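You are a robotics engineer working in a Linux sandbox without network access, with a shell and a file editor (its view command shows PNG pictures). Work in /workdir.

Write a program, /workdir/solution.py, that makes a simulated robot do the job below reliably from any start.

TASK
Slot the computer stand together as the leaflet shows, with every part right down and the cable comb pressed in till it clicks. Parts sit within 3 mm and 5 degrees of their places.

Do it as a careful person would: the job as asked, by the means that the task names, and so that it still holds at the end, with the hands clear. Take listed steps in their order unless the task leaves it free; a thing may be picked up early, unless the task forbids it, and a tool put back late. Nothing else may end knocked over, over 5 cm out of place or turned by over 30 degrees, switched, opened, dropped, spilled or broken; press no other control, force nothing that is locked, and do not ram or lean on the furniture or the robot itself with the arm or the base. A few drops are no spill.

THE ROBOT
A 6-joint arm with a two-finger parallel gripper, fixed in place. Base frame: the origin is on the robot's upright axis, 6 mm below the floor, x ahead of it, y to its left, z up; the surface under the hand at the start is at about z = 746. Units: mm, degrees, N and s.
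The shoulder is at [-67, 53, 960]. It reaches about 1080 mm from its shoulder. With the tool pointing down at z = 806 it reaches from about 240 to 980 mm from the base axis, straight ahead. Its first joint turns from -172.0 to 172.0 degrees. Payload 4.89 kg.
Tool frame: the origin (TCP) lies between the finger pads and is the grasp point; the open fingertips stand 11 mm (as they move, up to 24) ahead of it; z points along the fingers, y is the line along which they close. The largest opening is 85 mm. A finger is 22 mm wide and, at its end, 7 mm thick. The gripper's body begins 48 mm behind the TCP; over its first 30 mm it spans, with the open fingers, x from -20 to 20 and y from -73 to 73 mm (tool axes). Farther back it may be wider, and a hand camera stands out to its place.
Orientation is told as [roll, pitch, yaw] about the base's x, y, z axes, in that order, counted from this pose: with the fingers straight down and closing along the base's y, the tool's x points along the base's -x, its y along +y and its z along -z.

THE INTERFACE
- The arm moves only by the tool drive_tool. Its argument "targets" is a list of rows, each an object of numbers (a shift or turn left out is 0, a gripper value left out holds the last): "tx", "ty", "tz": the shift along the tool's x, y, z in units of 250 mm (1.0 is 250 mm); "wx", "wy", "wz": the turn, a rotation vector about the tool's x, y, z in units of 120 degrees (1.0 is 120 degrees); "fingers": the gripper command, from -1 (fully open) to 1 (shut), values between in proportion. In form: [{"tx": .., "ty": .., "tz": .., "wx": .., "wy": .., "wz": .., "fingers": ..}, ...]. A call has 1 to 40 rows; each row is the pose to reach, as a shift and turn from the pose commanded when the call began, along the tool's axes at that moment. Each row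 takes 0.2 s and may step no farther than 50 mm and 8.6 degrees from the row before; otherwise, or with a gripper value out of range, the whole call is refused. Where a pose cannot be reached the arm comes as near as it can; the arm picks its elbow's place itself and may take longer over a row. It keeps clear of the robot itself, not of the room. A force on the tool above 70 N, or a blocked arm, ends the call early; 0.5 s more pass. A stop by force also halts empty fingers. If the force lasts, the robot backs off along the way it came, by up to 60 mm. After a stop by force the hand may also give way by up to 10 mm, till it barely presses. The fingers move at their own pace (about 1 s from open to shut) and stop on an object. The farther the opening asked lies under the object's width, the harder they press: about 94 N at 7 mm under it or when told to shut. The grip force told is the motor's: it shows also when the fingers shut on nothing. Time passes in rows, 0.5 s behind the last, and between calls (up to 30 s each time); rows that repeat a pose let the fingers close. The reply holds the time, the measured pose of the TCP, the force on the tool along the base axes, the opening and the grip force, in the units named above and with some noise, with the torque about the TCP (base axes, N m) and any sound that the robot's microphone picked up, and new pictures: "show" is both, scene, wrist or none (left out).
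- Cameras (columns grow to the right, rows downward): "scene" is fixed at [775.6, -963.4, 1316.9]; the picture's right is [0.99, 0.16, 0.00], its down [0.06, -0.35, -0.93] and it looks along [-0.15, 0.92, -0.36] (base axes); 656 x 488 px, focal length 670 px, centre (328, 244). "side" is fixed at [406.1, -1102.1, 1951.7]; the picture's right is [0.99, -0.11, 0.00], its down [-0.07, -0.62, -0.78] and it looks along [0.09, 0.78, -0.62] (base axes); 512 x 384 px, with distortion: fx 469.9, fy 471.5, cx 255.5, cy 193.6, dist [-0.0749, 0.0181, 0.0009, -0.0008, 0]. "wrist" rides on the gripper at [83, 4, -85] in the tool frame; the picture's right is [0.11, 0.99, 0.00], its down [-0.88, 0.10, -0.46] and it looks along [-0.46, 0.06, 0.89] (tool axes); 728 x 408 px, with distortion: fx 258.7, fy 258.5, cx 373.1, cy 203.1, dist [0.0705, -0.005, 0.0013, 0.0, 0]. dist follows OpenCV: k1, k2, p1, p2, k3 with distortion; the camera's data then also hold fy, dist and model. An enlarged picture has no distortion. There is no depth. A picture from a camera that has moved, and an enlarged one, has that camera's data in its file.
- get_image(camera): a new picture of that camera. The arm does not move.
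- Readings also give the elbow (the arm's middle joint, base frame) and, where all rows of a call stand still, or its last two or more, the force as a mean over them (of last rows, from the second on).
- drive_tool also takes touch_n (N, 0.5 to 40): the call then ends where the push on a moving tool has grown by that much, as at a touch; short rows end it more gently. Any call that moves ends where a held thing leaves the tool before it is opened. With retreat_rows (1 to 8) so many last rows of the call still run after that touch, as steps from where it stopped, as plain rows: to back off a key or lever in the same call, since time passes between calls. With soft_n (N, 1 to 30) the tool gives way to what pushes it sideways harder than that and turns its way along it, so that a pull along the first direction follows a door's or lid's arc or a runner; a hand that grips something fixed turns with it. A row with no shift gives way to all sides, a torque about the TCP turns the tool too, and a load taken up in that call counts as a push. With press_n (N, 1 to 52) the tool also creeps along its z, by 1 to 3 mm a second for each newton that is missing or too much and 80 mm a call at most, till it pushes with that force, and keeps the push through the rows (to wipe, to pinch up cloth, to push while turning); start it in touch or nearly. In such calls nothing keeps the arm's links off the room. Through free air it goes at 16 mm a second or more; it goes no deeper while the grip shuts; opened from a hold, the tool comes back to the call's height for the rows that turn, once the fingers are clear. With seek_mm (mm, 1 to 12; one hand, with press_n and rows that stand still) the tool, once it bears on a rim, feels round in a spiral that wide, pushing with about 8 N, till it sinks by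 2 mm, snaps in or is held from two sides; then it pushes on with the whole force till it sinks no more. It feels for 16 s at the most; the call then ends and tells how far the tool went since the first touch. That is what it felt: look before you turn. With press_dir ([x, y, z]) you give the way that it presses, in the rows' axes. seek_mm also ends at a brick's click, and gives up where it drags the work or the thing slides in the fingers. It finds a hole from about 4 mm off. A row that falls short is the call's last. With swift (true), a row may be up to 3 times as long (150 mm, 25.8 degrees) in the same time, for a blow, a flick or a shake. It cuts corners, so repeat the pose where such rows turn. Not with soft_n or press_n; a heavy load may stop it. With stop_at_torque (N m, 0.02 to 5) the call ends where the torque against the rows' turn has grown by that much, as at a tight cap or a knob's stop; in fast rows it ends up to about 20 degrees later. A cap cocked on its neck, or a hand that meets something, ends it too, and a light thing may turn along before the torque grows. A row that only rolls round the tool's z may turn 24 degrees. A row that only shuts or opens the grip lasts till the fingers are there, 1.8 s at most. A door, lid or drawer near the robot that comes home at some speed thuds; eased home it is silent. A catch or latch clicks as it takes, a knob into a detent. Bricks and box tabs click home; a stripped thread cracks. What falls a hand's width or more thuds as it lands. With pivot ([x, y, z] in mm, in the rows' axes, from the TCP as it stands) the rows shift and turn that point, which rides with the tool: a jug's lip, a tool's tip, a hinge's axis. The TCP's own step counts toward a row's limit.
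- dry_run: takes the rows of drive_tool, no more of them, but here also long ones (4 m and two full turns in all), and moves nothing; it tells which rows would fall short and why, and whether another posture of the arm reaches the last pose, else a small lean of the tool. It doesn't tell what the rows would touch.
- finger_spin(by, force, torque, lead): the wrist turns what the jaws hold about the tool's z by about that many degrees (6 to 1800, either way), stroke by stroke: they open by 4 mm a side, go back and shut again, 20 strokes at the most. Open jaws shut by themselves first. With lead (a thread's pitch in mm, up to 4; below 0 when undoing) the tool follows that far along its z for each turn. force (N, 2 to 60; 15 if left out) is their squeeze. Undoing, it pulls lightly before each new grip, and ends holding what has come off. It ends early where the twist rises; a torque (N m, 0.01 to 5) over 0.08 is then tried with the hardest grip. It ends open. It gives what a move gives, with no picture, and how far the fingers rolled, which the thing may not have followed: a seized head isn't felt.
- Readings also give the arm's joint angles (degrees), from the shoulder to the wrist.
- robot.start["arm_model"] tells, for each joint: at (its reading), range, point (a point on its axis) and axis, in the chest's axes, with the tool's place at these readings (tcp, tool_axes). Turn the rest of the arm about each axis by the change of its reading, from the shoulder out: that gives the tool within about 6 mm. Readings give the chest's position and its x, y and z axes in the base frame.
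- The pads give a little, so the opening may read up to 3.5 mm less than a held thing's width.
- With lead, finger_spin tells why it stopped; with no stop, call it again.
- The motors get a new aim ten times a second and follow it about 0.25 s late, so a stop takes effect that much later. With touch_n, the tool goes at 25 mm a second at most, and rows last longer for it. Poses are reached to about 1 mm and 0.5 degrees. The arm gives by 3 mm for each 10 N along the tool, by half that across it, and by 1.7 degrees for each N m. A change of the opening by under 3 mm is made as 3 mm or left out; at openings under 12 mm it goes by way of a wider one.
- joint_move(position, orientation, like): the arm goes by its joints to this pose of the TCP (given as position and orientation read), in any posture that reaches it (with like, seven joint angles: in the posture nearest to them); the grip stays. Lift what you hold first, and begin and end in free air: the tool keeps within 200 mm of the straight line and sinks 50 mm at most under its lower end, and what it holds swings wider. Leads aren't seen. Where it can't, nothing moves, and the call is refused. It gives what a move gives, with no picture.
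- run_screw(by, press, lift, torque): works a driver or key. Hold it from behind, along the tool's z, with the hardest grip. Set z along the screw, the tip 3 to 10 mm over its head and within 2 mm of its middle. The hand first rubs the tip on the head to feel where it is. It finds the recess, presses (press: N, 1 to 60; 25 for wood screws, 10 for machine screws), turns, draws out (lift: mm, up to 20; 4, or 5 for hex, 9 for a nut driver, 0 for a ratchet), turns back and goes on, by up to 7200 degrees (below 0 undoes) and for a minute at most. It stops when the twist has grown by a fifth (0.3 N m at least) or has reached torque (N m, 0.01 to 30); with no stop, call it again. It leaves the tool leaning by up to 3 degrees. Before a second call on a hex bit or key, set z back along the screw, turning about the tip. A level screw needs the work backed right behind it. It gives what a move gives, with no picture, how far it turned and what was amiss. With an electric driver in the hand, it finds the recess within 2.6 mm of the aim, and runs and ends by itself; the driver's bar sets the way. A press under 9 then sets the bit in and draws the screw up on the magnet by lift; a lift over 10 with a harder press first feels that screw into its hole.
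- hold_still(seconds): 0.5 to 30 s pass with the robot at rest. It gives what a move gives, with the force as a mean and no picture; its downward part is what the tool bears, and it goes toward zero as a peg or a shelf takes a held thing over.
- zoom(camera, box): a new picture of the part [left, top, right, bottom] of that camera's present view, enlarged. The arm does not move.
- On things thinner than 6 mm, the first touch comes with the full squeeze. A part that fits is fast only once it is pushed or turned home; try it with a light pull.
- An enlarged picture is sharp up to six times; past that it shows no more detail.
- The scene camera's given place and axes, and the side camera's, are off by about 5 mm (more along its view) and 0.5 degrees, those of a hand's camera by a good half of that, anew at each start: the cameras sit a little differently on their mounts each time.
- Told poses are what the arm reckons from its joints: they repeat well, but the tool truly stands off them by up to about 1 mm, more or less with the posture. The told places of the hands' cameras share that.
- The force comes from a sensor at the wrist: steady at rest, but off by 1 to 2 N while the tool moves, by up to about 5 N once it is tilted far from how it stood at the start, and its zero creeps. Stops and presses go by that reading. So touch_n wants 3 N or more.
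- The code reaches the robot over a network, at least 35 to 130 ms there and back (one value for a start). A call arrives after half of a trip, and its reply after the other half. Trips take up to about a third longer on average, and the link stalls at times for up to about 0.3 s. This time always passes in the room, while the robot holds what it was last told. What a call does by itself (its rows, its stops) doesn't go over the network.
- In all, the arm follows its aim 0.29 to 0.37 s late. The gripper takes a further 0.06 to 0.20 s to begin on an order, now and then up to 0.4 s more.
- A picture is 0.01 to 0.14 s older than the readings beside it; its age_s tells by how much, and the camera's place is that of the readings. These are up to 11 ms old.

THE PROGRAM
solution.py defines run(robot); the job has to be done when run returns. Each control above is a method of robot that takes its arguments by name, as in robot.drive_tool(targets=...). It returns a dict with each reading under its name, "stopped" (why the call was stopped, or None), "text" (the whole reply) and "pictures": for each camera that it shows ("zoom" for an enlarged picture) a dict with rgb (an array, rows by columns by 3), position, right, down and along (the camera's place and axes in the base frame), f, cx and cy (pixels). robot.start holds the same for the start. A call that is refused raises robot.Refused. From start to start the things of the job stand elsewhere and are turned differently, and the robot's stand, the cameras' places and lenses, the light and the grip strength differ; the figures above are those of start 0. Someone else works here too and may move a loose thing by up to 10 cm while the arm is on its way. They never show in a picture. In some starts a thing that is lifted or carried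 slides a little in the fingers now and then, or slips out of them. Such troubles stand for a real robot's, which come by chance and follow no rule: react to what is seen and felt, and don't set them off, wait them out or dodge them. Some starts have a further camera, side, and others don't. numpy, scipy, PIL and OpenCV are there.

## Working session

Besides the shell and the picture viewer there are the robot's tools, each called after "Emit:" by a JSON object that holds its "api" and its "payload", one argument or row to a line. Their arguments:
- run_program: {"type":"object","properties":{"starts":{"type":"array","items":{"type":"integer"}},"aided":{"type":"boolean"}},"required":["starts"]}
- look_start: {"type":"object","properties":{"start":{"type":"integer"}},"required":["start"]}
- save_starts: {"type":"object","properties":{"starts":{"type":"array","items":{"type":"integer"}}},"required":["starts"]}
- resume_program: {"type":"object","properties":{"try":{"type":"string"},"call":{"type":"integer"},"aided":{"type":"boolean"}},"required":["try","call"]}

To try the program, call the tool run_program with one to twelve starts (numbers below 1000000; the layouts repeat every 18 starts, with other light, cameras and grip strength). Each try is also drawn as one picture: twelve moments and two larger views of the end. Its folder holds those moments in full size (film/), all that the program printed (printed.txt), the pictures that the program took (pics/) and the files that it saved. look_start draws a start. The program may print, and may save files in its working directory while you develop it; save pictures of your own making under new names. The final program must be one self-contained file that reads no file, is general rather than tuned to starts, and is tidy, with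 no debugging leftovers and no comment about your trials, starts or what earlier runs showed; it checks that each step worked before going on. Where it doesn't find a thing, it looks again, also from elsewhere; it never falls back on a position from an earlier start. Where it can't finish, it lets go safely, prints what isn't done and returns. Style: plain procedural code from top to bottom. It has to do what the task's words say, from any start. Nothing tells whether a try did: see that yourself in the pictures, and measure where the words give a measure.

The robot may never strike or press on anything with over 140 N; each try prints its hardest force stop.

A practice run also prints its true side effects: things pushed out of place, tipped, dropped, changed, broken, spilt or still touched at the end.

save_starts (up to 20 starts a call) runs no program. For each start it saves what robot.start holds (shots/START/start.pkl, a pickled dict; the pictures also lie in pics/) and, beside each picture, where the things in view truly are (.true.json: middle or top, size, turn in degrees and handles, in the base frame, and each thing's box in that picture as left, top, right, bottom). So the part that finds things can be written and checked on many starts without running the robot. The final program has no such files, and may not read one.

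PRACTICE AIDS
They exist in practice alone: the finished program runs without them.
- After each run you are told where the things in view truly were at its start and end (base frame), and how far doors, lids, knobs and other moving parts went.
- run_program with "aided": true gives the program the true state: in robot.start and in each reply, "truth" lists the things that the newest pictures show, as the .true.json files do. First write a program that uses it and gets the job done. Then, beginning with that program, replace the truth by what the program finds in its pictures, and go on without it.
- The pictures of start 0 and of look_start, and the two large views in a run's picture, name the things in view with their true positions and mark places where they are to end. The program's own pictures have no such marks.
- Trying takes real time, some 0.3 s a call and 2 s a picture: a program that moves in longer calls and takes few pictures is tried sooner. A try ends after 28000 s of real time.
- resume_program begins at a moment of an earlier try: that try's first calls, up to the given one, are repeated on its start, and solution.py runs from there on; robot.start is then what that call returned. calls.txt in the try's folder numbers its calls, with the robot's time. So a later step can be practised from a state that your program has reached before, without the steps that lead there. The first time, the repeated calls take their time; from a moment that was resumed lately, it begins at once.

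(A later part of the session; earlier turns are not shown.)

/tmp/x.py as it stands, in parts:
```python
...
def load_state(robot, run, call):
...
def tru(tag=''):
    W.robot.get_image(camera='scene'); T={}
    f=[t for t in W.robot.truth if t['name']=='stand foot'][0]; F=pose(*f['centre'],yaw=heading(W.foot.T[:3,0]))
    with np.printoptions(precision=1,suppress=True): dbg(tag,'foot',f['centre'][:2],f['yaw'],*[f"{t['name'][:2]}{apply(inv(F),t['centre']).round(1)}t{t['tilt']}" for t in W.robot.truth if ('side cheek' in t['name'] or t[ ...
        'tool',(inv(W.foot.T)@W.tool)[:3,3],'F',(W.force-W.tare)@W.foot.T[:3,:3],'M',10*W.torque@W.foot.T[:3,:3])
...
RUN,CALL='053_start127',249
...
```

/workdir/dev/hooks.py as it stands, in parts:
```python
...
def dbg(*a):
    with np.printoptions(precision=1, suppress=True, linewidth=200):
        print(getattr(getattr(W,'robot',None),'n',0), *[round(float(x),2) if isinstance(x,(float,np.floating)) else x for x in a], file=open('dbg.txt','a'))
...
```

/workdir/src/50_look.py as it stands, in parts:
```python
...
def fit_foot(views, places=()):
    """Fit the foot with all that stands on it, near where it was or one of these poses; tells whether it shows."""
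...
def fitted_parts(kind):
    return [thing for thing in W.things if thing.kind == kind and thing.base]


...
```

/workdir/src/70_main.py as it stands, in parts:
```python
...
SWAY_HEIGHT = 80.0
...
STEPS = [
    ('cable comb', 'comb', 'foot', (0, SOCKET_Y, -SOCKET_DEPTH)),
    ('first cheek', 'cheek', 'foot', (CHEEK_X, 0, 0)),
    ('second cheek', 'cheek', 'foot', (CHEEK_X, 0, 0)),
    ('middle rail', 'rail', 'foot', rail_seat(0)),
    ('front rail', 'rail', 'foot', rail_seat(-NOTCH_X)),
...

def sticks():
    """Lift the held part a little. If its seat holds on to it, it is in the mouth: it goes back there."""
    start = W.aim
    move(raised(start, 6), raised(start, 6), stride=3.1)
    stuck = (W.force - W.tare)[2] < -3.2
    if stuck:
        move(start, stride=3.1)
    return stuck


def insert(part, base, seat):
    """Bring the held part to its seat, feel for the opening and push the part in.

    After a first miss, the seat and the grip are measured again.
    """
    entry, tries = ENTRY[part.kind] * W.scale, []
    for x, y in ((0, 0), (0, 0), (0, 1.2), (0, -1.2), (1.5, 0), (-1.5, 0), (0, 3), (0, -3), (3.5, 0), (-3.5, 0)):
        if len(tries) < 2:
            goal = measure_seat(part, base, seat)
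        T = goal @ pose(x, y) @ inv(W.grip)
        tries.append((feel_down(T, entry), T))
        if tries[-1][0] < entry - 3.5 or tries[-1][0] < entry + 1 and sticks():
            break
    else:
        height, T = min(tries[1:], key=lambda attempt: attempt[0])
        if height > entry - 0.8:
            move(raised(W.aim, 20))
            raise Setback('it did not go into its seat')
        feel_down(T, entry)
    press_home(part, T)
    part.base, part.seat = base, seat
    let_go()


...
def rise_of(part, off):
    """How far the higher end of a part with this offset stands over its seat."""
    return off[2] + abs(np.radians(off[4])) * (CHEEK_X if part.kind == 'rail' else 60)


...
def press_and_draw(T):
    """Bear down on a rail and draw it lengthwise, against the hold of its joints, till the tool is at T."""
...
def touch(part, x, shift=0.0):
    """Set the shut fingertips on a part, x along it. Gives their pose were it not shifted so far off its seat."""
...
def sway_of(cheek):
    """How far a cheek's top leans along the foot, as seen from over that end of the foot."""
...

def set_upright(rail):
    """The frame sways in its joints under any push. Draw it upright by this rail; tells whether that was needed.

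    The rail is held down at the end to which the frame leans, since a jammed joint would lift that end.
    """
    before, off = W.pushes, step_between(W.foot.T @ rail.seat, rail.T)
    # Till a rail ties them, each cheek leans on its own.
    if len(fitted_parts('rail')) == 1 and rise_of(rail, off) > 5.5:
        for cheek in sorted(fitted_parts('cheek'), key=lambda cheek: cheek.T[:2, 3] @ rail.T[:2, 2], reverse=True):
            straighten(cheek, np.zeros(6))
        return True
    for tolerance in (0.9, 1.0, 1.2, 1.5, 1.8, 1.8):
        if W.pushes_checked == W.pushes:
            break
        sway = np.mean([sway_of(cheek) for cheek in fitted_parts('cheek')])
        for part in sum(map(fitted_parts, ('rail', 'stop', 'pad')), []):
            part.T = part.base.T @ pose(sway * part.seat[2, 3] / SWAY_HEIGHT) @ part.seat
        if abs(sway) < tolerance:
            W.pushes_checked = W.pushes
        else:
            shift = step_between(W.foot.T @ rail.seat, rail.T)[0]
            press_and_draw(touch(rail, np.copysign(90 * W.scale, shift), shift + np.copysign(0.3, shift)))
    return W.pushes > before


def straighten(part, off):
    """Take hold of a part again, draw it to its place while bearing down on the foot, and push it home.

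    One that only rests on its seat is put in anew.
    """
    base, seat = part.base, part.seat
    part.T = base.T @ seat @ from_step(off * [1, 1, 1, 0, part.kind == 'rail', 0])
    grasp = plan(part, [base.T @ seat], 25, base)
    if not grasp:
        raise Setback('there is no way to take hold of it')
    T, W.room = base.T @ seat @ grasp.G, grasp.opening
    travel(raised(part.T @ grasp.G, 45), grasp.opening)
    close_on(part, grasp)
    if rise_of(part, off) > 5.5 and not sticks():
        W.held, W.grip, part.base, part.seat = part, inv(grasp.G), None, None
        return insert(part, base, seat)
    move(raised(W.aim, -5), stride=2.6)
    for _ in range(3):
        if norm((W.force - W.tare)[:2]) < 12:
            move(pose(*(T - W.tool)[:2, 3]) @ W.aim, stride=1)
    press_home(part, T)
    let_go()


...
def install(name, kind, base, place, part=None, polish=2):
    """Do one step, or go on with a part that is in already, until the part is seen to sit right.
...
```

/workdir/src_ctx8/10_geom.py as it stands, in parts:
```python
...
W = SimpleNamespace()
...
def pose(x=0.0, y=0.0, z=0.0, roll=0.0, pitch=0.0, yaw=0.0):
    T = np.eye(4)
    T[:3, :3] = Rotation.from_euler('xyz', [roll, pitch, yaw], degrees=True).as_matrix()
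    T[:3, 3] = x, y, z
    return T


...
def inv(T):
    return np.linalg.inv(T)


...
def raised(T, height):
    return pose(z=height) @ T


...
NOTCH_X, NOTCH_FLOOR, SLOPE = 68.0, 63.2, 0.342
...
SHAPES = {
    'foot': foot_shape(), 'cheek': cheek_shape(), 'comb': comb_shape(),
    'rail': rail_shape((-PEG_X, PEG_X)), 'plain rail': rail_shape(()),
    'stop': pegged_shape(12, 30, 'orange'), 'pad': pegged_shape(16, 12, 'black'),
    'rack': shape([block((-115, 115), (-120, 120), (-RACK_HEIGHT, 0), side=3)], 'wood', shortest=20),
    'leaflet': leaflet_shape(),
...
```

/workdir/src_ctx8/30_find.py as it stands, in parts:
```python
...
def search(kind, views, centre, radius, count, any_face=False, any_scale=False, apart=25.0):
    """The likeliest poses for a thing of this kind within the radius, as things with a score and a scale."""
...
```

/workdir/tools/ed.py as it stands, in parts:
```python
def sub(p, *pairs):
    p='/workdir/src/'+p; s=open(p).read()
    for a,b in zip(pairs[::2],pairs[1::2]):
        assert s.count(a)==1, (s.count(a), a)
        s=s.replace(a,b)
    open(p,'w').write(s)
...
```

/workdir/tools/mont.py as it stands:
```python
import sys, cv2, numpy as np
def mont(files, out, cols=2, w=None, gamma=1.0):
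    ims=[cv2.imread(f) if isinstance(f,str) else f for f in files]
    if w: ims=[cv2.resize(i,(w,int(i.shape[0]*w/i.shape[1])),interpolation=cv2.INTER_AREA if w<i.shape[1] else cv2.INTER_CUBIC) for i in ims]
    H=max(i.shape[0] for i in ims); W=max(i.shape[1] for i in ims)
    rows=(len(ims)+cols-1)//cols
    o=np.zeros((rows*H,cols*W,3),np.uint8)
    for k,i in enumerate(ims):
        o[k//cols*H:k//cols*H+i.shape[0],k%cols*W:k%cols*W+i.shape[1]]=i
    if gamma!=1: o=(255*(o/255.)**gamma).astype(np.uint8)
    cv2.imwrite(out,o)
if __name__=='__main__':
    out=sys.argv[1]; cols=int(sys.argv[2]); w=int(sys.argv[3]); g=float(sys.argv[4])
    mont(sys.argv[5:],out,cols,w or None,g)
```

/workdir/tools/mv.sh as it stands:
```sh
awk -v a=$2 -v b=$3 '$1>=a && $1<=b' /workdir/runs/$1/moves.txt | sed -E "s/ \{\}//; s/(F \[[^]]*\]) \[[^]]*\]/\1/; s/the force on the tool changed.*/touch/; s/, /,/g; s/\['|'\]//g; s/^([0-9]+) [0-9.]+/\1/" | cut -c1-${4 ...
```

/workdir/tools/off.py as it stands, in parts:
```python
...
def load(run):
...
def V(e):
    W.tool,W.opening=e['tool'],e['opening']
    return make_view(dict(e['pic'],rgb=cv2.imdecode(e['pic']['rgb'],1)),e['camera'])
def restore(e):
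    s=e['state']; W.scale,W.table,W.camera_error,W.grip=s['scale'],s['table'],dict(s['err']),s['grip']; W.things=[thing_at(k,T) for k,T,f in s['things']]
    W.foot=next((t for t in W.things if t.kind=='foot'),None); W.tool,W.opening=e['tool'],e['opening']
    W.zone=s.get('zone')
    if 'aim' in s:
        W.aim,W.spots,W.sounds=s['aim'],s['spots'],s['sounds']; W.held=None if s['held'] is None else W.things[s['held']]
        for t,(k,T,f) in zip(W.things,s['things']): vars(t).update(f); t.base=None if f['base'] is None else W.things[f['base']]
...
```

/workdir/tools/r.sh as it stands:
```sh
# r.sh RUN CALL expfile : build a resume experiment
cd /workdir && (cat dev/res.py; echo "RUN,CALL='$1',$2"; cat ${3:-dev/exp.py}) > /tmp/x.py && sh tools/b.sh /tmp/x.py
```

View /workdir/runs/055_start127/pics/344_zoom.png

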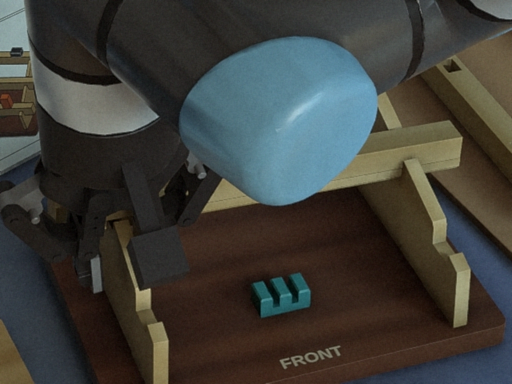

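```bash
cd /workdir && sh tools/mv.sh 053_start127 180 192 150; sed -n '/^def cheek_shape/,/^def /p;/^def rail_shape/,/^def /p' src/10_geom.py; grep -n "^[A-Z_, ]* = " src/10_geom.py | cut -c1-170
```

```text
180 measure_grip 1 [616.7,385.4,884.5] [-0.1,-0.2,106.9] F [0.1,0.1,-1.3] w 20.0 49.2 j7 -83.7 []
181 feel_down 3 [616.6,385.2,865.1] [-0.1,-0.2,106.9] F [-0.6,-0.3,-1.5] w 20.0 49.5 j7 -83.7 []
182 feel_down 12 {'touch_n': 8} [617.3,383.7,852.8] [-0.1,-0.2,106.9] F [-0.4,-2.2,-0.3] w 20.0 49.9 j7 -83.8 ["stopped in row 8: touch
183 insert 1 [616.9,384.3,853.7] [-0.2,-0.2,106.7] F [1.2,-2.8,1.3] w 20.0 50.0 j7 -83.6 []
184 push 2 [617.3,383.1,852.2] [-0.2,-0.7,106.8] F [-1.1,-7.6,7.2] w 20.0 49.9 j7 -84.0 []
185 push 2 [617.3,382.0,849.1] [-0.5,-0.7,106.6] F [-1.3,-7.4,11.9] w 20.0 49.7 j7 -83.8 []
186 push 2 [617.2,382.3,840.6] [-0.1,-0.6,106.8] F [1.5,-6.5,6.4] w 20.0 49.7 j7 -84.0 []
187 push 2 [617.8,381.2,838.5] [-0.1,-1.3,106.8] F [-1.2,-6.4,10.8] w 20.0 50.0 j7 -84.3 []
188 push 2 [617.7,380.4,837.9] [-0.1,-1.2,106.8] F [-0.7,-7.5,19.3] w 20.0 49.7 j7 -84.4 []
189 push 3 [617.3,382.4,839.7] [-0.1,-0.3,106.9] F [0.8,-8.6,6.0] w 20.0 48.9 j7 -83.9 []
190 let_go 1 [617.3,382.4,839.7] [-0.1,-0.3,106.9] F [0.3,-0.3,-0.5] w 36.0 0.0 j7 -83.9 []
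191 let_go 2 [616.0,384.8,852.4] [0.0,0.2,106.9] F [0.2,-0.2,-1.0] w 36.0 0.1 j7 -83.6 []
192 let_go 3 [616.2,384.7,897.3] [0.0,0.2,106.9] F [-0.9,-0.6,-1.2] w 36.0 0.0 j7 -83.6 []
def cheek_shape():
    blocks = [block((x - 10.4, x + 10.4), (-4.5, 4.5), (0, NOTCH_FLOOR + SLOPE * x))
              for x in (-NOTCH_X, 0, NOTCH_X)]
    for left, right in ((-92, -78.4), (-57.6, -10.4), (10.4, 57.6), (78.4, 92)):
        outline = []
        for x, inward in ((left, 1), (right, -1)):
            cut = 0.0 if abs(x) == 92 else 1.8
            rim = x + inward * cut
            outline += [(x, 0), (x, 75 + SLOPE * x - 1.3 * cut), (rim, 75 + SLOPE * rim)]
        blocks.append(plate(outline, 4.5))
    tabs = [block(x, (-4.5, 4.5), (-11, 0), bottom=2) for x in ((-72, -48), (28, 72))]
    return shape(blocks, 'wood', unseen=tabs)


def rail_shape(pegs):
def rail_shape(pegs):
    feet = [block(x, (-10, 10), (-24, -16), bottom=2) for x in ((-130, -99.7), (-90.3, 90.3), (99.7, 130))]
    blocks = [block((-130, 130), (-10, 10), (-16, 0))] + feet
    return shape(blocks, 'wood', holes=[(x, 0, 8.4, 5.4) for x in pegs], shortest=5.5)


def pegged_shape(half, height, colour):
16:W = SimpleNamespace()
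30:    T = np.eye(4)
38:    T = np.eye(4)
46:    T = inv(A) @ B
83:FINGERS_DOWN = pose(pitch=180)
150:FOOT_HEIGHT, RACK_HEIGHT, BOARD_HEIGHT = 17.0, 16.0, 8.0
151:CHEEK_X, SOCKET_Y, SOCKET_DEPTH, PEG_X = 95.0, -35.0, 6.0, 55.0
152:NOTCH_X, NOTCH_FLOOR, SLOPE = 68.0, 63.2, 0.342
198:SHAPES = {
205:KIT = {'rack': 1, 'cheek': 2, 'rail': 3, 'stop': 2, 'comb': 1, 'pad': 2}
```

```bash
cd /workdir && cat > /tmp/e.py <<'EOF'
exec(open('/workdir/tools/ed.py').read())
sub('70_main.py',
"""    # Till a rail ties them, each cheek leans on its own.
    if len(fitted_parts('rail')) == 1 and rise_of(rail, off) > 5.5:
        for cheek in sorted(fitted_parts('cheek'), key=lambda cheek: cheek.T[:2, 3] @ rail.T[:2, 2], reverse=True):
            straighten(cheek, np.zeros(6))
        return True
""","""    if len(fitted_parts('rail')) == 1 and rise_of(rail, off) > 5.5 and abs(off[4]) > 1:
        line_up(rail, off)
""",
"def set_upright(",'''def line_up(rail, off):
    """Till a rail ties them, each cheek leans on its own. Bring the rail's higher end and its cheek together."""
    cheek = min(fitted_parts('cheek'), key=lambda cheek: cheek.T[:2, 3] @ rail.T[:2, 2])
    straighten(cheek, np.zeros(6))
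    sway = sway_of(cheek) * NOTCH_FLOOR * W.scale / SWAY_HEIGHT
    for side, shift in ((1, off[0]), (-1, sway * rail.seat[0, 0])):
        T = touch(rail, np.copysign(90 * W.scale, side * off[4]), shift)
        press_and_draw(pose(*sway * W.foot.T[:3, 0]) @ T)


def set_upright(''',
"def sticks():","def sticks(lift):","raised(start, 6), raised(start, 6), stride","raised(start, lift), raised(start, lift), stride",
"and sticks():","and sticks(6):","and not sticks():","and not sticks(18):")
EOF
python3 /tmp/e.py
cat > dev/exp.py <<'EOF'
def _run(robot):
    load_state(robot, RUN, CALL); W.aim=W.tool; W.pushes=1
    R=[t for t in W.things if t.kind=='rail' and t.base]; R[0].shape=SHAPES['plain rail']
    def wrapped(n):
        _s=globals()[n]
        def s(*c):
            r=_s(*c); tru(); return r
        globals()[n]=s
    wrapped('straighten'); wrapped('press_and_draw')
    tru()
    install('middle rail','rail',W.foot,STEPS[3][3],R[0]); tru()
EOF
sh tools/r.sh 053_start127 249
```

```text
(no output)
```

Emit:
{"api": "resume_program", "payload": {
  "try": "053_start127",
  "call": 248,
  "aided": true
}}

```text
start 127: the program ran to its end; ended at 781 s after 252 calls; force stops 0; side effects: none; picture: runs/056_start127/film.png
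truly, at the start (base frame, mm): stand foot middle [603.0, 426.0, 739.0], turned -73.0 degrees; side cheek middle [380.0, 729.0, 794.0], turned -68.0 degrees; side cheek middle [399.0, 683.0, 794.0], turned -68.0 degrees; slotted rail middle [794.0, 148.0, 750.0], turned -152.0 degrees; plain rail middle [754.0, 208.0, 750.0], turned -157.0 degrees; slotted rail middle [758.0, 261.0, 750.0], turned 18.0 degrees; front stop middle [408.0, 401.0, 751.0], turned -12.0 degrees; front stop middle [440.0, 581.0, 757.0], turned 112.0 degrees; rest pad middle [577.0, 803.0, 742.0], turned -123.0 degrees; rest pad middle [418.0, 637.0, 748.0], turned 112.0 degrees; cable comb middle [609.0, 595.0, 741.0], turned -99.0 degrees; rail board middle [775.0, 211.0, 735.0], turned -65.0 degrees
truly, at the end (base frame, mm): stand foot middle [605.0, 428.0, 739.0], turned -73.0 degrees; side cheek middle [578.0, 518.0, 795.0], turned -73.0 degrees; side cheek middle [633.0, 336.0, 795.0], turned -73.0 degrees; slotted rail middle [794.0, 148.0, 750.0], turned -152.0 degrees; plain rail middle [605.0, 427.0, 815.0], turned -73.0 degrees; slotted rail middle [758.0, 261.0, 750.0], turned 18.0 degrees; front stop middle [408.0, 401.0, 751.0], turned -12.0 degrees; front stop middle [440.0, 581.0, 757.0], turned 112.0 degrees; rest pad middle [577.0, 803.0, 742.0], turned -123.0 degrees; rest pad middle [418.0, 637.0, 748.0], turned 112.0 degrees; cable comb middle [571.0, 418.0, 751.0], turned -73.0 degrees; rail board middle [775.0, 211.0, 735.0], turned -65.0 degrees; cheek rack middle [412.0, 651.0, 739.0], turned -68.0 degrees; computer stand leaflet middle [885.0, 573.0, 863.0], turned -48.0 degrees
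```

```bash
cd /workdir && cut -c1-130 runs/056_start127/dbg.txt | grep -v "fit_foot\|refit\|plan" | head -40; cat tools/t_ff.py tools/off.py
```

```text
1  foot [604.0, 427.0] -73.0 si[-94.3  -0.6  56. ]t2 si[90.8 -0.5 57. ]t4 pl[-4.1  0.2 80. ]t2 tool [ 31.1   0.1 189.8] F [0. 0. 0
8   offset_of rail(603,431,820 l2 s0.00 m0.00 h0.00 e0.00 true+0-0-1) -> [-3.1  0.1  5.  -0.   2.4  0.1]
20       push <548,510,813.0> 42 -> True height -1.3
23     straighten cheek(576,518,795 l0 s0.00 m0.00 h0.00 e0.00 true+1-1-0)
24  foot [604.0, 427.0] -73.0 si[-94.    0.3  56. ]t2 si[90.8 -0.4 57. ]t3 pl[-4.1  0.2 80. ]t2 tool [-94.4 -29.5 122.2] F [-0.1 -
28     sway_of cheek(577,517,795 l2 s0.00 m0.00 h0.00 e0.00 true+0+0-0) -> 2.5
39     press_and_draw [-0.3  0.3 39.9]
40  foot [604.0, 427.0] -73.0 si[-94.  -0.  56.]t2 si[94.2  1.  56. ]t0 pl[ 0.  0. 80.]t2 tool [ 91.9   0.3 142.4] F [ 0.2  0.  -0
49     press_and_draw [-0.4 -0.2 47.9]
50  foot [604.0, 427.0] -73.0 si[-94.  -0.  56.]t2 si[94.2  1.  56. ]t0 pl[ 0.3  1.  80. ]t2 tool [-87.4  -0.1 150.4] F [-0.1  0.1
53     sway_of cheek(631,337,795 l0 s0.00 m0.00 h0.00 e0.00 true+1-0-0) -> 0.2
56     sway_of cheek(577,517,795 l2 s0.00 m0.00 h0.00 e0.00 true+0+0-0) -> 2.8
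65     press_and_draw [ 0.1 -0.2 41.4]
66  foot [604.0, 428.0] -73.0 si[-93.   -0.2  56. ]t2 si[94.  -0.1 56. ]t1 pl[-1.   0.3 80. ]t2 tool [ 89.5  -0.2 143.9] F [-0.2  
69     sway_of cheek(631,339,795 l1 s0.00 m0.00 h0.00 e0.00 true-0-1-0) -> -1.7
72     sway_of cheek(577,517,795 l2 s0.00 m0.00 h0.00 e0.00 true+0-0-0) -> 2.5
79   offset_of rail(604,429,820 l2 s0.00 m0.00 h0.00 e0.00 true+0-0-1) -> [-0.8  0.   5.2  0.   2.3  0.1]
88     press_and_draw [-0.6 -0.3 48.2]
89  foot [604.0, 427.0] -73.0 si[-94.    0.1  56. ]t2 si[93.   0.2 56. ]t1 pl[-1.9  0.6 80. ]t2 tool [-89.2  -0.2 150.7] F [-0.1 -
99     press_and_draw [-0.2 -0.1 40.6]
100  foot [604.0, 428.0] -73.0 si[-93.   -0.2  56. ]t2 si[94.  -0.1 56. ]t1 pl[-1.   0.3 80. ]t2 tool [ 89.8  -0.1 143.1] F [-0.4 
100   press_on rail(604,429,820 l2 s0.00 m0.00 h0.00 e0.00 true+0-0-1)
107   offset_of rail(604,429,819 l2 s0.00 m0.00 h0.00 e0.00 true+0-0-0) -> [-0.7  0.1  4.7 -0.   2.5 -0. ]
119       push <549,510,812.9> 42 -> True height -0.9
122     straighten cheek(577,519,795 l0 s0.00 m0.00 h0.00 e0.00 true+0-2-0)
123  foot [604.0, 428.0] -73.0 si[-93.   -0.1  56. ]t2 si[94.  -0.2 56. ]t1 pl[-1.   0.3 80. ]t2 tool [-94.2 -29.6 122.9] F [ 0.2 
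127     sway_of cheek(577,517,795 l2 s0.00 m0.00 h0.00 e0.00 true-0-0-0) -> 2.7
138     press_and_draw [-0.3 -0.2 40.5]
139  foot [604.0, 428.0] -73.0 si[-93.   -0.3  56. ]t2 si[96.2  0.4 56. ]t1 pl[ 2.2  0.4 76. ]t0 tool [ 92.   -0.4 143.1] F [ 0.3 
148     press_and_draw [-0.3 -0.1 38.7]
149  foot [604.0, 428.0] -73.0 si[-92.7   0.6  56. ]t2 si[96.2  0.4 56. ]t1 pl[ 2.2  0.4 76. ]t0 tool [-87.4  -0.3 141.3] F [ 0.  
152     sway_of cheek(632,336,795 l1 s0.00 m0.00 h0.00 e0.00 true+0-0-0) -> 2.1
155     sway_of cheek(577,518,795 l2 s0.00 m0.00 h0.00 e0.00 true+1-1-0) -> 2.5
176     press_and_draw [-0.2 -0.  40.8]
177  foot [604.0, 428.0] -73.0 si[-95.9   0.6  57. ]t2 si[94.2  1.  56. ]t1 pl[-1.9  0.6 76. ]t0 tool [ 89.8  -0.2 143.3] F [ 0.5 
180     sway_of cheek(631,339,795 l1 s0.00 m0.00 h0.00 e0.00 true+1-1-0) -> -1.3
183     sway_of cheek(577,520,795 l2 s0.00 m0.00 h0.00 e0.00 true+0-0+1) -> -2.1
198     press_and_draw [-2.2 -0.8 39.8]
199  foot [605.0, 428.0] -73.0 si[-94.  -0.  56.]t1 si[95.9 -0.5 56. ]t1 pl[ 1.  -0.3 76. ]t0 tool [-87.6  -0.9 142.3] F [-0.1 -0.
202     sway_of cheek(632,336,795 l1 s0.00 m0.00 h0.00 e0.00 true-0-0-0) -> 1.9
exec(open('/workdir/tools/off.py').read())
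import os
def first(run):
    f=open(run+'/log.pkl','rb'); start=pickle.load(f); L=[]
    while True:
        try: e=pickle.load(f)
        except EOFError: break
        if e['tag']!='find_foot': break
        L.append(e)
    begin(types.SimpleNamespace(start=start)); return L
if __name__=='__main__':
  for run in sorted(sum((glob.glob('/workdir/runs/'+a+'*') for a in sys.argv[2:]),[])):
    L=first(run); out=''
    tf=[t for e in L for t in e['truth'] or [] if t['name']=='stand foot']
    if not tf: continue
    tf=tf[0]; c=np.array(tf['centre'])
    for seed in range(int(sys.argv[1])):
        begin(W.robot); W.random=np.random.default_rng(seed)
        scene = make_view(W.robot.start['pictures']['scene'], 'scene'); views=[V(e) for e in L[:3]]
        eye, ray = scene.told[:3, 3], scene.told[:3, 2]; spot=eye + ray * (W.table - eye[2]) / ray[2]
        if 'PRE' in globals(): PRE(views)
        G=search('foot', views, spot, 650, 4, any_scale=True); sc=[(g.score,norm((middle_of(g)-c)[:2])<25) for g in G]
        foot=foot_among(G,views)
        out+=' ['+' '.join('%.2f%s'%(s,'*'*int(k)) for s,k in sc[:3])+'] '+('m%.2f h%.2f %s'%(foot.match,foot.holes,'ok' if norm((middle_of(foot)-c)[:2])<25 else 'WRONG') if foot else 'none')
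    t=[np.median(tint(v,'wood')[pixel_index(v,project(v,c+np.c_[W.random.uniform(-60,60,(50,2)),[8]*50])[0])]) for v in views]
    print(run[-12:],'tint',np.round(t,2),'d%.0f'%norm((spot-c)[:2]),out,flush=True)
import sys,glob,pickle,types,time
sys.path.insert(0,'/workdir/tools')
from mont import mont
exec(''.join(open(f).read() for f in sorted(glob.glob('/workdir/src/*.py')))+open('/workdir/dev/hooks.py').read())
np.set_printoptions(precision=2,suppress=True,linewidth=200)
def dbg(*a): print(*[round(float(x),2) if isinstance(x,(float,np.floating)) else x for x in a])
def load(run):
    f=open(run+'/log.pkl','rb'); D=pickle.load(f)
    if 'log' not in D:
        D=dict(start=D,log=[])
        try:
            while True: D['log'].append(pickle.load(f))
        except Exception: pass
    begin(types.SimpleNamespace(start=D['start']))
    for k in [k for k in SHAPES if k.startswith('hand')]: del SHAPES[k]
    S=[V(e) for e in D['log'] if e['tag'].startswith('take_stock')]
    if S: W.black=gripper_colour(S)
    return D['log']
def V(e):
    W.tool,W.opening=e['tool'],e['opening']
    return make_view(dict(e['pic'],rgb=cv2.imdecode(e['pic']['rgb'],1)),e['camera'])
def restore(e):
    s=e['state']; W.scale,W.table,W.camera_error,W.grip=s['scale'],s['table'],dict(s['err']),s['grip']; W.things=[thing_at(k,T) for k,T,f in s['things']]
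    W.foot=next((t for t in W.things if t.kind=='foot'),None); W.tool,W.opening=e['tool'],e['opening']
    W.zone=s.get('zone')
    if 'aim' in s:
        W.aim,W.spots,W.sounds=s['aim'],s['spots'],s['sounds']; W.held=None if s['held'] is None else W.things[s['held']]
        for t,(k,T,f) in zip(W.things,s['things']): vars(t).update(f); t.base=None if f['base'] is None else W.things[f['base']]
def alltruth(L):
    seen={}
    for e in L:
        for t in e['truth'] or []:
            if not any(u['name']==t['name'] and norm(np.subtract(u['centre'],t['centre']))<10 for u in seen.values()): seen[len(seen)]=t
    f=[t for t in seen.values() if t['name']=='stand foot'][0]
    W.scale=f['size'][0]/250; W.table=f['foot_top_z'][0]
    return true_things(seen.values())
def draw(view,things,g=0.7,hand=False,offs=None):
    im=(255*(view.rgb[...,::-1]/max(np.percentile(view.rgb,99),60)).clip(0,1)**g).astype(np.uint8).copy()
    for t in things:
        sh=edges_in_sight(t,eye_of(view)[:3,3],[o for o in things if o is not t]+[view.hand])
        px,_,ok=project(view,to_room(t,t.shape.points[sh]))
        for p in px[ok]: cv2.circle(im,tuple((p*16).astype(int)),14,(0,0,255),-1,cv2.LINE_AA,4)
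    if hand:
        px,_,ok=project(view,to_room(view.hand,view.hand.shape.skin))
        for p in px[ok]: cv2.circle(im,tuple((p*16).astype(int)),14,(0,255,0),-1,cv2.LINE_AA,4)
    return im
```

```bash
cd /workdir && cut -c1-130 runs/056_start127/dbg.txt | grep -v "fit_foot\|refit\|plan" | tail -n +41; cat > /tmp/e.py <<'EOF'
exec(open('/workdir/tools/ed.py').read())
sub('70_main.py',"sway = sway_of(cheek) * NOTCH_FLOOR * W.scale / SWAY_HEIGHT","sway = sway_of(cheek)")
EOF
python3 /tmp/e.py
cat > tools/t_fa.py <<'EOF'
exec(open('/workdir/tools/off.py').read())
import itertools
rng=np.random.default_rng(1); _fit=fit; OUT=[]
for run in sorted(sum((glob.glob('/workdir/runs/'+a+'*') for a in sys.argv[2:]),[])):
    L=load(run)
    groups=[]
    for tag,g in itertools.groupby(L,key=lambda e:e['tag']):
        g=list(g)
        if tag.endswith(('measure_seat','offset_of')): groups.append((tag,g[:6]))
        if tag.endswith('sway_of'): groups.append((tag,g[:2]))
    for k in rng.choice(len(groups),min(len(groups),int(sys.argv[1])),replace=False) if groups else []:
        tag,g=groups[k]; restore(g[0]); views=[V(e) for e in g]; line=''
        for d in ((0,0),(rng.choice([-1,1])*rng.uniform(10,80),0),(0,rng.choice([-1,1])*rng.uniform(10,80)),rng.uniform(-40,40,2)):
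            restore(g[0]); S=W.foot.T@pose(*d)@inv(W.foot.T); G=[]
            for t in W.things:
                if t.base or t is W.foot: t.T=S@t.T
            def fit(t,*a,**k):
                r=_fit(t,*a,**k); G.append(t); return r
            ok=fit_foot(views); b=max((t for t in G if t.kind=='stand'),key=lambda t:t.score)
            line+=' | %3.0f %3.0f m%.2f h%.2f e%.2f%s'%(*d,b.match,b.holes,b.ends,'*' if ok else ' ')
        print(run[-3:],tag.split('/')[-1][:4],sum(bool(t.base) for t in W.things),line,flush=True)
EOF
(timeout 560 python3 tools/t_fa.py 4 053_start12 > /tmp/a.txt &  timeout 560 python3 tools/t_fa.py 4 053_start13 > /tmp/b.txt; wait); cat /tmp/a.txt /tmp/b.txt; sed -n '/^def foot_shape/,/^def /p' src/10_geom.py; grep -n "end=" src/10_geom.py
```

```text
205     sway_of cheek(577,519,795 l1 s0.00 m0.00 h0.00 e0.00 true+1-1-0) -> 1.2
215     press_and_draw [ 1.3 -0.1 40.7]
216  foot [605.0, 428.0] -73.0 si[-96.2  -0.4  56. ]t1 si[93.   0.3 56. ]t2 pl[-2.2 -0.4 76. ]t0 tool [ 88.3  -0.2 143.2] F [-0.1 
219     sway_of cheek(632,339,795 l2 s0.00 m0.00 h0.00 e0.00 true+0-0-0) -> -2.2
222     sway_of cheek(577,520,795 l2 s0.00 m0.00 h0.00 e0.00 true+0-0-0) -> -2.2
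236     press_and_draw [-1.2  0.1 39.8]
237  foot [605.0, 428.0] -73.0 si[-94.  -0.  56.]t0 si[96.2  0.4 56. ]t1 pl[ 1.  -0.3 76. ]t0 tool [-88.7  -0.  142.3] F [ 0.2 -0.
240     sway_of cheek(632,337,795 l1 s0.00 m0.00 h0.00 e0.00 true+1-1-0) -> 1.5
243     sway_of cheek(577,518,795 l1 s0.00 m0.00 h0.00 e0.00 true+1-0-0) -> 0.7
250   offset_of rail(605,427,816 l0 s0.00 m0.00 h0.00 e0.00 true+0-0-1) -> [ 0.9  0.   1.1 -0.  -0.1  0.1]
250 install middle rail -> rail(605,427,816 l0 s0.00 m0.00 h0.00 e0.00 true+0-0-1) 14s
251  foot [605.0, 428.0] -73.0 si[-94.   0.  56.]t0 si[96.2  0.4 56. ]t1 pl[ 1.  -0.3 76. ]t0 tool [ 17.7 -29.6 184.4] F [0. 0. 0.
252 VERDICT 10 worst 335.8 rail[322.5, 32.7, -87.6]t0 rail[203.9, 30.8, -87.6]t0 stop[24.0, -128.7, -62.3]t0 stop[-139.2, -46.3, -
252 real 416.1 robot 402.31 cpu 15.17 pics 68 clock 779.1
120 offs 8  |   0   0 m0.74 h0.29 e0.84* |  32   0 m0.60 h0.64 e0.30* |   0  68 m0.22 h0.00 e0.52  |  -7   4 m0.66 h0.40 e0.32*
120 meas 5  |   0   0 m0.96 h0.00 e0.91* | -12   0 m0.84 h0.00 e0.18* |   0  48 m0.34 h0.02 e0.35  | -14  23 m0.31 h0.12 e0.44 
120 sway 10  |   0   0 m0.89 h0.00 e0.91* |  31   0 m0.51 h0.00 e0.09* |   0 -19 m0.30 h0.00 e0.51  |  -8 -24 m0.26 h0.00 e0.08 
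120 offs 5  |   0   0 m0.91 h0.15 e0.89* | -28   0 m0.76 h0.38 e0.02* |   0 -30 m0.18 h0.00 e0.32  |  -1  38 m0.17 h0.00 e0.33 
126 meas 1  |   0   0 m0.97 h0.87 e0.98* |  21   0 m0.45 h0.22 e0.21* |   0 -78 m0.42 h0.11 e0.98  |   1 -31 m0.70 h0.21 e0.98*
126 offs 10  |   0   0 m0.81 h0.86 e0.82* | -64   0 m0.61 h0.10 e0.08* |   0  53 m0.17 h0.00 e0.32  |  33 -37 m0.13 h0.26 e0.34 
126 meas 7  |   0   0 m0.86 h0.00 e0.92* |  42   0 m0.69 h0.09 e0.33* |   0  14 m0.35 h0.00 e0.53  |  11  28 m0.21 h0.00 e0.37 
126 sway 10  |   0   0 m0.82 h0.66 e0.71* | -28   0 m0.66 h0.23 e0.21* |   0  69 m0.31 h0.00 e0.46  |   1   1 m0.82 h0.66 e0.71*
127 sway 4  |   0   0 m0.77 h0.52 e0.58* |  65   0 m0.64 h0.40 e0.15* |   0  66 m0.21 h0.27 e0.41  | -25 -33 m0.26 h0.00 e0.43 
127 sway 4  |   0   0 m0.77 h0.51 e0.56* | -70   0 m0.45 h0.00 e0.13* |   0  71 m0.25 h0.00 e0.46  |  -2 -18 m0.35 h0.02 e0.44 
127 offs 3  |   0   0 m0.88 h0.54 e0.91* |  10   0 m0.50 h0.43 e0.13* |   0  60 m0.33 h0.29 e0.61  |  27 -17 m0.40 h0.10 e0.51 
127 offs 1  |   0   0 m0.94 h0.87 e0.94* |  25   0 m0.75 h0.08 e0.45* |   0  66 m0.24 h0.12 e0.66  |  37 -28 m0.22 h0.05 e0.37 
128 meas 1  |   0   0 m0.95 h0.91 e0.97* |  12   0 m0.46 h0.24 e0.01* |   0  57 m0.34 h0.14 e0.86  |  34  26 m0.21 h0.16 e0.02 
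128 offs 6  |   0   0 m0.87 h0.58 e0.90* | -56   0 m0.66 h0.06 e0.03* |   0  27 m0.19 h0.03 e0.28  |  21 -23 m0.36 h0.13 e0.05 
128 offs 6  |   0   0 m0.69 h0.72 e0.83* |  14   0 m0.62 h0.57 e0.22* |   0  68 m0.23 h0.00 e0.51  | -27 -10 m0.29 h0.42 e0.42 
128 offs 4  |   0   0 m0.88 h0.80 e0.89* |  58   0 m0.65 h0.44 e0.02* |   0 -23 m0.32 h0.64 e0.53  |  -8 -40 m0.13 h0.56 e0.12 
129 meas 3  |   0   0 m0.80 h0.76 e0.74* |  37   0 m0.47 h0.45 e0.33* |   0 -56 m0.26 h0.45 e0.43  |  -6  29 m0.48 h0.00 e0.62*
129 sway 5  |   0   0 m0.83 h0.82 e0.71* |  54   0 m0.58 h0.00 e0.21* |   0 -34 m0.32 h0.03 e0.60  |   3 -24 m0.38 h0.28 e0.61 
129 offs 6  |   0   0 m0.85 h0.77 e0.84* |  80   0 m0.58 h0.00 e0.05* |   0 -28 m0.13 h0.46 e0.07  | -34 -19 m0.25 h0.05 e0.06 
129 sway 6  |   0   0 m0.87 h0.83 e0.72* | -63   0 m0.66 h0.24 e0.45* |   0 -19 m0.38 h0.31 e0.67  | -10  -6 m0.76 h0.36 e0.35*
130 meas 9  |   0   0 m0.79 h0.00 e0.71* |  32   0 m0.74 h0.15 e0.25* |   0  68 m0.12 h0.45 e0.50  |  -7   4 m0.79 h0.25 e0.71*
130 offs 6  |   0   0 m0.81 h0.84 e0.89* | -12   0 m0.70 h0.69 e0.15* |   0  48 m0.22 h0.00 e0.32  | -14  23 m0.30 h0.06 e0.22 
130 sway 10  |   0   0 m0.76 h0.00 e0.97* |  31   0 m0.31 h0.00 e0.05  |   0 -19 m0.39 h0.00 e0.64  |  -8 -24 m0.33 h0.00 e0.39 
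130 offs 6  |   0   0 m0.68 h0.73 e0.96* | -28   0 m0.57 h0.50 e0.40* |   0 -30 m0.22 h0.25 e0.43  |  -1  38 m0.17 h0.34 e0.41 
131 meas 1  |   0   0 m0.77 h0.88 e0.75* |  21   0 m0.32 h0.13 e0.11  |   0 -78 m0.33 h0.13 e0.69  |   1 -31 m0.49 h0.15 e0.66*
131 offs 10  |   0   0 m0.80 h0.59 e0.92* | -64   0 m0.53 h0.00 e0.04* |   0  53 m0.15 h0.00 e0.36  |  33 -37 m0.11 h0.16 e0.18 
131 meas 7  |   0   0 m0.88 h0.65 e0.93* |  42   0 m0.71 h0.09 e0.11* |   0  14 m0.25 h0.32 e0.62  |  11  28 m0.20 h0.00 e0.31 
131 sway 10  |   0   0 m0.74 h0.68 e0.81* | -28   0 m0.59 h0.09 e0.54* |   0  69 m0.28 h0.00 e0.51  |   1   1 m0.74 h0.68 e0.81*
132 meas 7  |   0   0 m0.63 h0.16 e0.80* |  65   0 m0.38 h0.00 e0.11  |   0  66 m0.21 h0.00 e0.55  | -25 -33 m0.13 h0.74 e0.14 
132 offs 10  |   0   0 m0.68 h0.16 e0.84* | -70   0 m0.50 h0.25 e0.05* |   0  71 m0.20 h0.00 e0.49  |  -2 -18 m0.26 h0.00 e0.37 
132 meas 2  |   0   0 m0.97 h0.56 e0.96* |  10   0 m0.60 h0.29 e0.30* |   0  60 m0.35 h0.10 e0.74  |  27 -17 m0.35 h0.06 e0.37 
132 offs 1  |   0   0 m0.97 h0.69 e0.97* |  25   0 m0.67 h0.05 e0.28* |   0  66 m0.27 h0.05 e0.78  |  37 -28 m0.15 h0.13 e0.21 
133 offs 1  |   0   0 m0.85 h0.77 e0.96* |  12   0 m0.51 h0.46 e0.08* |   0  57 m0.31 h0.10 e0.67  |  34  26 m0.26 h0.24 e0.57 
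133 sway 6  |   0   0 m0.83 h0.82 e0.78* | -56   0 m0.67 h0.02 e0.28* |   0  27 m0.32 h0.25 e0.75  |  21 -23 m0.30 h0.00 e0.27 
133 offs 6  |   0   0 m0.81 h0.53 e0.93* |  14   0 m0.73 h0.46 e0.12* |   0  68 m0.27 h0.00 e0.51  | -27 -10 m0.14 h0.07 e0.36 
133 offs 5  |   0   0 m0.82 h0.63 e0.97* |  58   0 m0.62 h0.02 e0.03* |   0 -23 m0.25 h0.28 e0.34  |  -8 -40 m0.05 h0.56 e0.06 
134 meas 1  |   0   0 m0.92 h0.88 e0.96* |  37   0 m0.71 h0.09 e0.05* |   0 -56 m0.58 h0.12 e0.89* |  -6  29 m0.48 h0.25 e0.89*
134 offs 3  |   0   0 m0.84 h0.83 e0.85* |  54   0 m0.34 h0.09 e0.02  |   0 -34 m0.32 h0.57 e0.72  |   3 -24 m0.36 h0.41 e0.79 
134 meas 3  |   0   0 m0.77 h0.81 e0.74* |  80   0 m0.24 h0.00 e0.10  |   0 -28 m0.35 h0.10 e0.58  | -34 -19 m0.12 h0.05 e0.26 
134 offs 5  |   0   0 m0.82 h0.87 e0.90* | -63   0 m0.65 h0.00 e0.08* |   0 -19 m0.23 h0.03 e0.41  | -10  -6 m0.73 h0.40 e0.12*
135 offs 6  |   0   0 m0.84 h0.81 e0.93* | -61   0 m0.69 h0.11 e0.05* |   0  36 m0.12 h0.14 e0.35  |  -4 -11 m0.21 h0.11 e0.59 
135 sway 6  |   0   0 m0.71 h0.73 e0.69* | -24   0 m0.56 h0.06 e0.24* |   0 -30 m0.28 h0.00 e0.61  | -15 -15 m0.25 h0.00 e0.08 
135 sway 6  |   0   0 m0.73 h0.63 e0.67* |  78   0 m0.46 h0.00 e0.07* |   0  64 m0.24 h0.00 e0.48  |  23  21 m0.24 h0.00 e0.36 
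135 sway 6  |   0   0 m0.81 h0.65 e0.69* |  74   0 m0.54 h0.00 e0.10* |   0  58 m0.20 h0.00 e0.49  |   0 -34 m0.28 h0.00 e0.62 
136 offs 6  |   0   0 m0.82 h0.57 e0.84* |  65   0 m0.75 h0.11 e0.08* |   0  64 m0.24 h0.00 e0.47  |   2 -28 m0.21 h0.00 e0.30 
136 offs 4  |   0   0 m0.73 h0.68 e0.92* | -78   0 m0.36 h0.06 e0.03  |   0 -31 m0.24 h0.00 e0.44  |  28 -30 m0.20 h0.00 e0.25 
136 meas 1  |   0   0 m0.91 h0.93 e0.91* | -61   0 m0.23 h0.01 e0.02  |   0  37 m0.59 h0.19 e0.83* | -21  27 m0.15 h0.24 e0.25 
136 sway 6  |   0   0 m0.80 h0.62 e0.62* | -37   0 m0.65 h0.00 e0.35* |   0  54 m0.30 h0.00 e0.51  |  15   2 m0.66 h0.06 e0.14*
def foot_shape(load=()):
    sides = [x for x in (-CHEEK_X, CHEEK_X) if all(abs(corners[:, 0].mean() - x) > 6 for corners in load)]
    slots = [(x, y, 4.9, half) for x in sides for y, half in ((-60, 12.4), (50, 22.4))]
    slab = block((-125, 125), (-100, 100), (-FOOT_HEIGHT, 0), side=5)
    return shape([slab, *load], 'wood', holes=slots + [(0, SOCKET_Y, 16.4, 9.4)], shortest=19, sways=True)


def leaflet_shape():
145:        hole=rows[:, 12] > 0, end=(np.abs(rows[:, 3]) < 0.5) & (rows[:, 12] == 0))
```

```bash
cd /workdir && sed -e 's/for d in ((0,0),(rng.*$/for d in ((0,0),):/' tools/t_fa.py > tools/t_fa0.py && (timeout 1500 python3 tools/t_fa0.py 14 053 051 > /tmp/fa0.txt 2>&1 &) ; sh tools/mv.sh 056_start127 157 176 80; echo;  sh tools/mv.sh 056_start127 207 215 80
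```

```text
157 set_upright 11 {'touch_n': 5} [631.0,339.7,851.0] [-0.2,0.2,106.8] F [0.5,0.
158 press_and_draw 3 [630.8,339.9,850.4] [-0.3,0.3,106.8] F [0.8,-5.1,10.3] w 0.
159 press_and_draw 3 [630.8,340.8,850.2] [-0.4,0.3,106.8] F [-1.9,-7.3,20.5] w 0
160 press_and_draw 3 [630.8,340.8,850.2] [-0.4,0.3,106.8] F [-3.5,-10.2,29.4] w 
161 press_and_draw 3 [630.8,341.0,850.1] [-0.6,0.5,106.8] F [-2.8,-16.2,40.0] w 
162 press_and_draw 2 [630.3,341.7,850.0] [-0.8,0.6,106.8] F [-1.9,-18.5,47.8] w 
163 press_and_draw 1 [630.3,341.8,850.0] [-0.9,0.7,106.8] F [1.1,-21.7,47.7] w 0
164 press_and_draw 1 [630.2,342.0,850.1] [-1.1,0.8,106.8] F [3.4,-24.7,49.3] w 0
165 press_and_draw 1 [629.1,345.2,850.6] [-1.2,0.7,106.8] F [2.8,-20.2,48.9] w 0
166 press_and_draw 1 [629.0,345.5,850.6] [-1.2,0.6,106.8] F [3.3,-16.6,48.9] w 0
167 press_and_draw 1 [629.0,345.4,850.6] [-1.3,0.4,106.8] F [3.2,-11.4,48.5] w 0
168 press_and_draw 1 [629.0,345.3,850.6] [-1.4,0.2,106.8] F [3.0,-6.0,48.4] w 0.
169 press_and_draw 1 [629.1,345.2,850.5] [-1.3,0.1,106.8] F [-0.2,-3.9,50.8] w 0
170 press_and_draw 1 [629.1,344.9,850.5] [-1.3,0.1,106.8] F [-0.1,-0.7,48.7] w 0
171 press_and_draw 1 [629.4,344.5,850.5] [-1.4,-0.1,106.8] F [0.2,4.2,48.1] w 0.
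172 press_and_draw 1 [629.4,344.2,850.5] [-1.5,-0.2,106.8] F [-0.2,7.9,48.0] w 0
173 press_and_draw 1 [629.5,344.0,850.4] [-1.4,-0.3,106.8] F [-3.5,9.5,50.6] w 0
174 press_and_draw 1 [630.0,342.3,850.3] [-1.4,-0.4,106.8] F [-2.3,11.4,48.1] w 
175 press_and_draw 7 [630.2,342.1,850.7] [-0.2,0.2,106.8] F [0.6,-0.1,-0.6] w 0.
176 press_and_draw 3 [629.8,342.3,891.0] [-0.2,0.2,106.8] F [0.3,-0.2,-0.6] w 0.

207 set_upright 10 {'touch_n': 5} [630.7,340.6,850.7] [-0.2,0.2,106.8] F [0.6,-0
208 press_and_draw 3 [630.5,341.1,850.4] [-0.2,0.2,106.8] F [-2.3,-3.1,9.8] w 0.
209 press_and_draw 3 [630.1,341.9,850.0] [-0.4,0.3,106.8] F [-1.0,-6.6,18.1] w 0
210 press_and_draw 3 [630.1,342.0,850.0] [-0.4,0.3,106.8] F [-3.5,-10.7,29.4] w 
211 press_and_draw 3 [630.0,342.3,849.9] [-0.6,0.4,106.8] F [-2.7,-13.5,39.4] w 
212 press_and_draw 2 [630.0,342.3,850.3] [-0.9,0.5,106.8] F [-2.0,-16.5,47.8] w 
213 press_and_draw 1 [629.7,343.8,850.3] [-1.0,0.5,106.8] F [-0.6,-16.9,49.8] w 
214 press_and_draw 7 [629.9,344.0,850.6] [-0.2,0.2,106.8] F [0.7,-0.3,-0.5] w 0.
215 press_and_draw 3 [629.4,343.9,890.9] [-0.2,0.2,106.8] F [0.4,0.4,-0.9] w 0.0
```

```bash
cd /workdir && cat > tools/t_draw.py <<'EOF'
import glob,re,sys,numpy as np
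for d in sorted(sum((glob.glob('/workdir/runs/'+a+'*') for a in sys.argv[1:]),[])):
    M={}
    for l in open(d+'/moves.txt'):
        m=re.search(r"^(\d+) \S+ \[(.*?)\].*?\} (\[.*?\]) (\[.*?\]) F (\[.*?\])",l)
        if m: M[int(m[1])]=(m[2],)+tuple(np.array(eval(m[k])) for k in (3,4,5))
    E=[l.split() for l in open(d+'/dbg.txt') if re.search('sway_of|press_and_draw|offset_of',l)]
    for i,e in enumerate(E):
        if e[1]=='press_and_draw' and [x[1] for x in E[i-2:i]+E[i+1:i+3]]==['sway_of']*4:
            s=[float(x[x.index('->')+1]) for x in E[i-2:i]+E[i+1:i+3]]; n=int(e[0]); k=n
            while 'press_and' in M[k][0]: k-=1
            a,b=np.mean(s[:2]),np.mean(s[2:]); mv=(M[n-2][1]-M[k][1])[:2]; y=np.radians(M[n][2][2]); u=np.array([np.cos(y),np.sin(y)]); u*=np.sign(u@mv)
            print(d[-12:],n,'before %.1f over %.1f  tool %.1f  Fend %.0f Fmax %.0f steps %d'%(abs(a),-b*np.sign(a),u@mv,-M[n-2][3][:2]@u,max(-M[j][3][:2]@u for j in range(k,n)),n-k-2))
EOF
python3 tools/t_draw.py 050 051 053 056
```

```text
050_start102 40 before 4.5 over 0.7  tool 5.0  Fend -0 Fmax 23 steps 18
050_start102 117 before 5.1 over 0.8  tool 6.1  Fend 29 Fmax 29 steps 12
051_start101 220 before 1.1 over 0.2  tool 1.6  Fend 1 Fmax 6 steps 6
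051_start101 299 before 1.1 over -0.3  tool 1.1  Fend -1 Fmax 6 steps 6
051_start101 379 before 1.1 over -0.9  tool 1.1  Fend -2 Fmax 3 steps 6
051_start101 467 before 3.4 over 0.1  tool 3.9  Fend 8 Fmax 8 steps 7
051_start101 540 before 1.2 over -0.2  tool 1.2  Fend 6 Fmax 8 steps 6
051_start104 530 before 0.9 over -0.2  tool 1.4  Fend 0 Fmax 2 steps 5
051_start104 818 before 3.0 over 2.2  tool 4.7  Fend 9 Fmax 9 steps 6
051_start104 835 before 2.2 over 0.3  tool 2.8  Fend 7 Fmax 7 steps 5
051_start119 385 before 1.9 over 2.0  tool 2.9  Fend -1 Fmax 14 steps 8
051_start119 403 before 2.0 over 0.4  tool 2.7  Fend 1 Fmax 4 steps 6
051_start120 263 before 2.6 over 0.7  tool 2.5  Fend 12 Fmax 12 steps 7
051_start121 365 before 1.1 over 0.1  tool 1.6  Fend 1 Fmax 2 steps 6
051_start122 725 before 1.4 over 1.7  tool 2.0  Fend 5 Fmax 6 steps 5
051_start122 742 before 1.7 over 0.6  tool 2.3  Fend 7 Fmax 7 steps 5
051_start124 283 before 1.7 over 1.6  tool 2.5  Fend 20 Fmax 20 steps 6
051_start124 300 before 1.6 over 0.1  tool 1.0  Fend 8 Fmax 8 steps 5
051_start128 343 before 1.8 over -0.1  tool 1.5  Fend 15 Fmax 15 steps 5
051_start128 416 before 1.1 over 0.3  tool 1.6  Fend 5 Fmax 7 steps 5
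053_start120 211 before 1.1 over 0.2  tool 1.9  Fend 2 Fmax 6 steps 5
053_start120 485 before 1.0 over 0.3  tool 1.8  Fend 9 Fmax 9 steps 6
053_start127 216 before 4.3 over 0.6  tool 5.0  Fend 17 Fmax 23 steps 7
053_start127 278 before 1.3 over 1.4  tool 1.9  Fend 0 Fmax 21 steps 14
053_start127 293 before 1.4 over 0.8  tool 2.5  Fend 12 Fmax 12 steps 5
053_start127 411 before 0.9 over 0.9  tool 3.2  Fend 22 Fmax 22 steps 9
053_start127 773 before 4.2 over 1.7  tool 4.6  Fend 1 Fmax 12 steps 9
053_start127 791 before 1.7 over 0.9  tool 2.5  Fend 2 Fmax 7 steps 8
053_start127 900 before 3.0 over -3.1  tool 3.0  Fend -2 Fmax 1 steps 5
053_start127 923 before 3.1 over 0.6  tool 2.8  Fend 8 Fmax 14 steps 13
053_start128 257 before 1.8 over 0.4  tool 2.5  Fend -1 Fmax 3 steps 6
053_start128 334 before 1.5 over 0.6  tool 2.1  Fend -1 Fmax 2 steps 5
053_start128 391 before 1.2 over 0.3  tool 1.4  Fend 8 Fmax 8 steps 5
053_start128 467 before 3.5 over 1.5  tool 2.9  Fend 19 Fmax 19 steps 6
053_start128 486 before 1.5 over 1.0  tool 2.1  Fend 15 Fmax 15 steps 8
053_start128 558 before 0.9 over 0.2  tool 1.6  Fend 5 Fmax 6 steps 5
053_start128 622 before 1.4 over 0.2  tool 1.9  Fend 10 Fmax 10 steps 5
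053_start128 734 before 0.9 over -0.3  tool 0.8  Fend 7 Fmax 7 steps 5
053_start128 1010 before 1.1 over -0.0  tool 1.1  Fend 8 Fmax 8 steps 5
053_start130 589 before 1.2 over 0.2  tool 1.2  Fend 4 Fmax 5 steps 5
053_start132 315 before 1.1 over 0.2  tool 1.8  Fend -4 Fmax 3 steps 6
053_start134 252 before 2.6 over 1.2  tool 3.4  Fend 7 Fmax 7 steps 5
053_start134 268 before 1.2 over 0.2  tool 1.0  Fend 7 Fmax 7 steps 5
056_start127 65 before 1.5 over -0.4  tool 1.8  Fend 11 Fmax 11 steps 5
056_start127 176 before 2.3 over 1.7  tool 2.8  Fend -12 Fmax 25 steps 17
056_start127 198 before 1.7 over 1.5  tool 3.6  Fend 29 Fmax 29 steps 11
056_start127 215 before 1.5 over 2.2  tool 3.4  Fend 16 Fmax 16 steps 6
056_start127 236 before 2.2 over 1.1  tool 3.5  Fend 24 Fmax 24 steps 10
```

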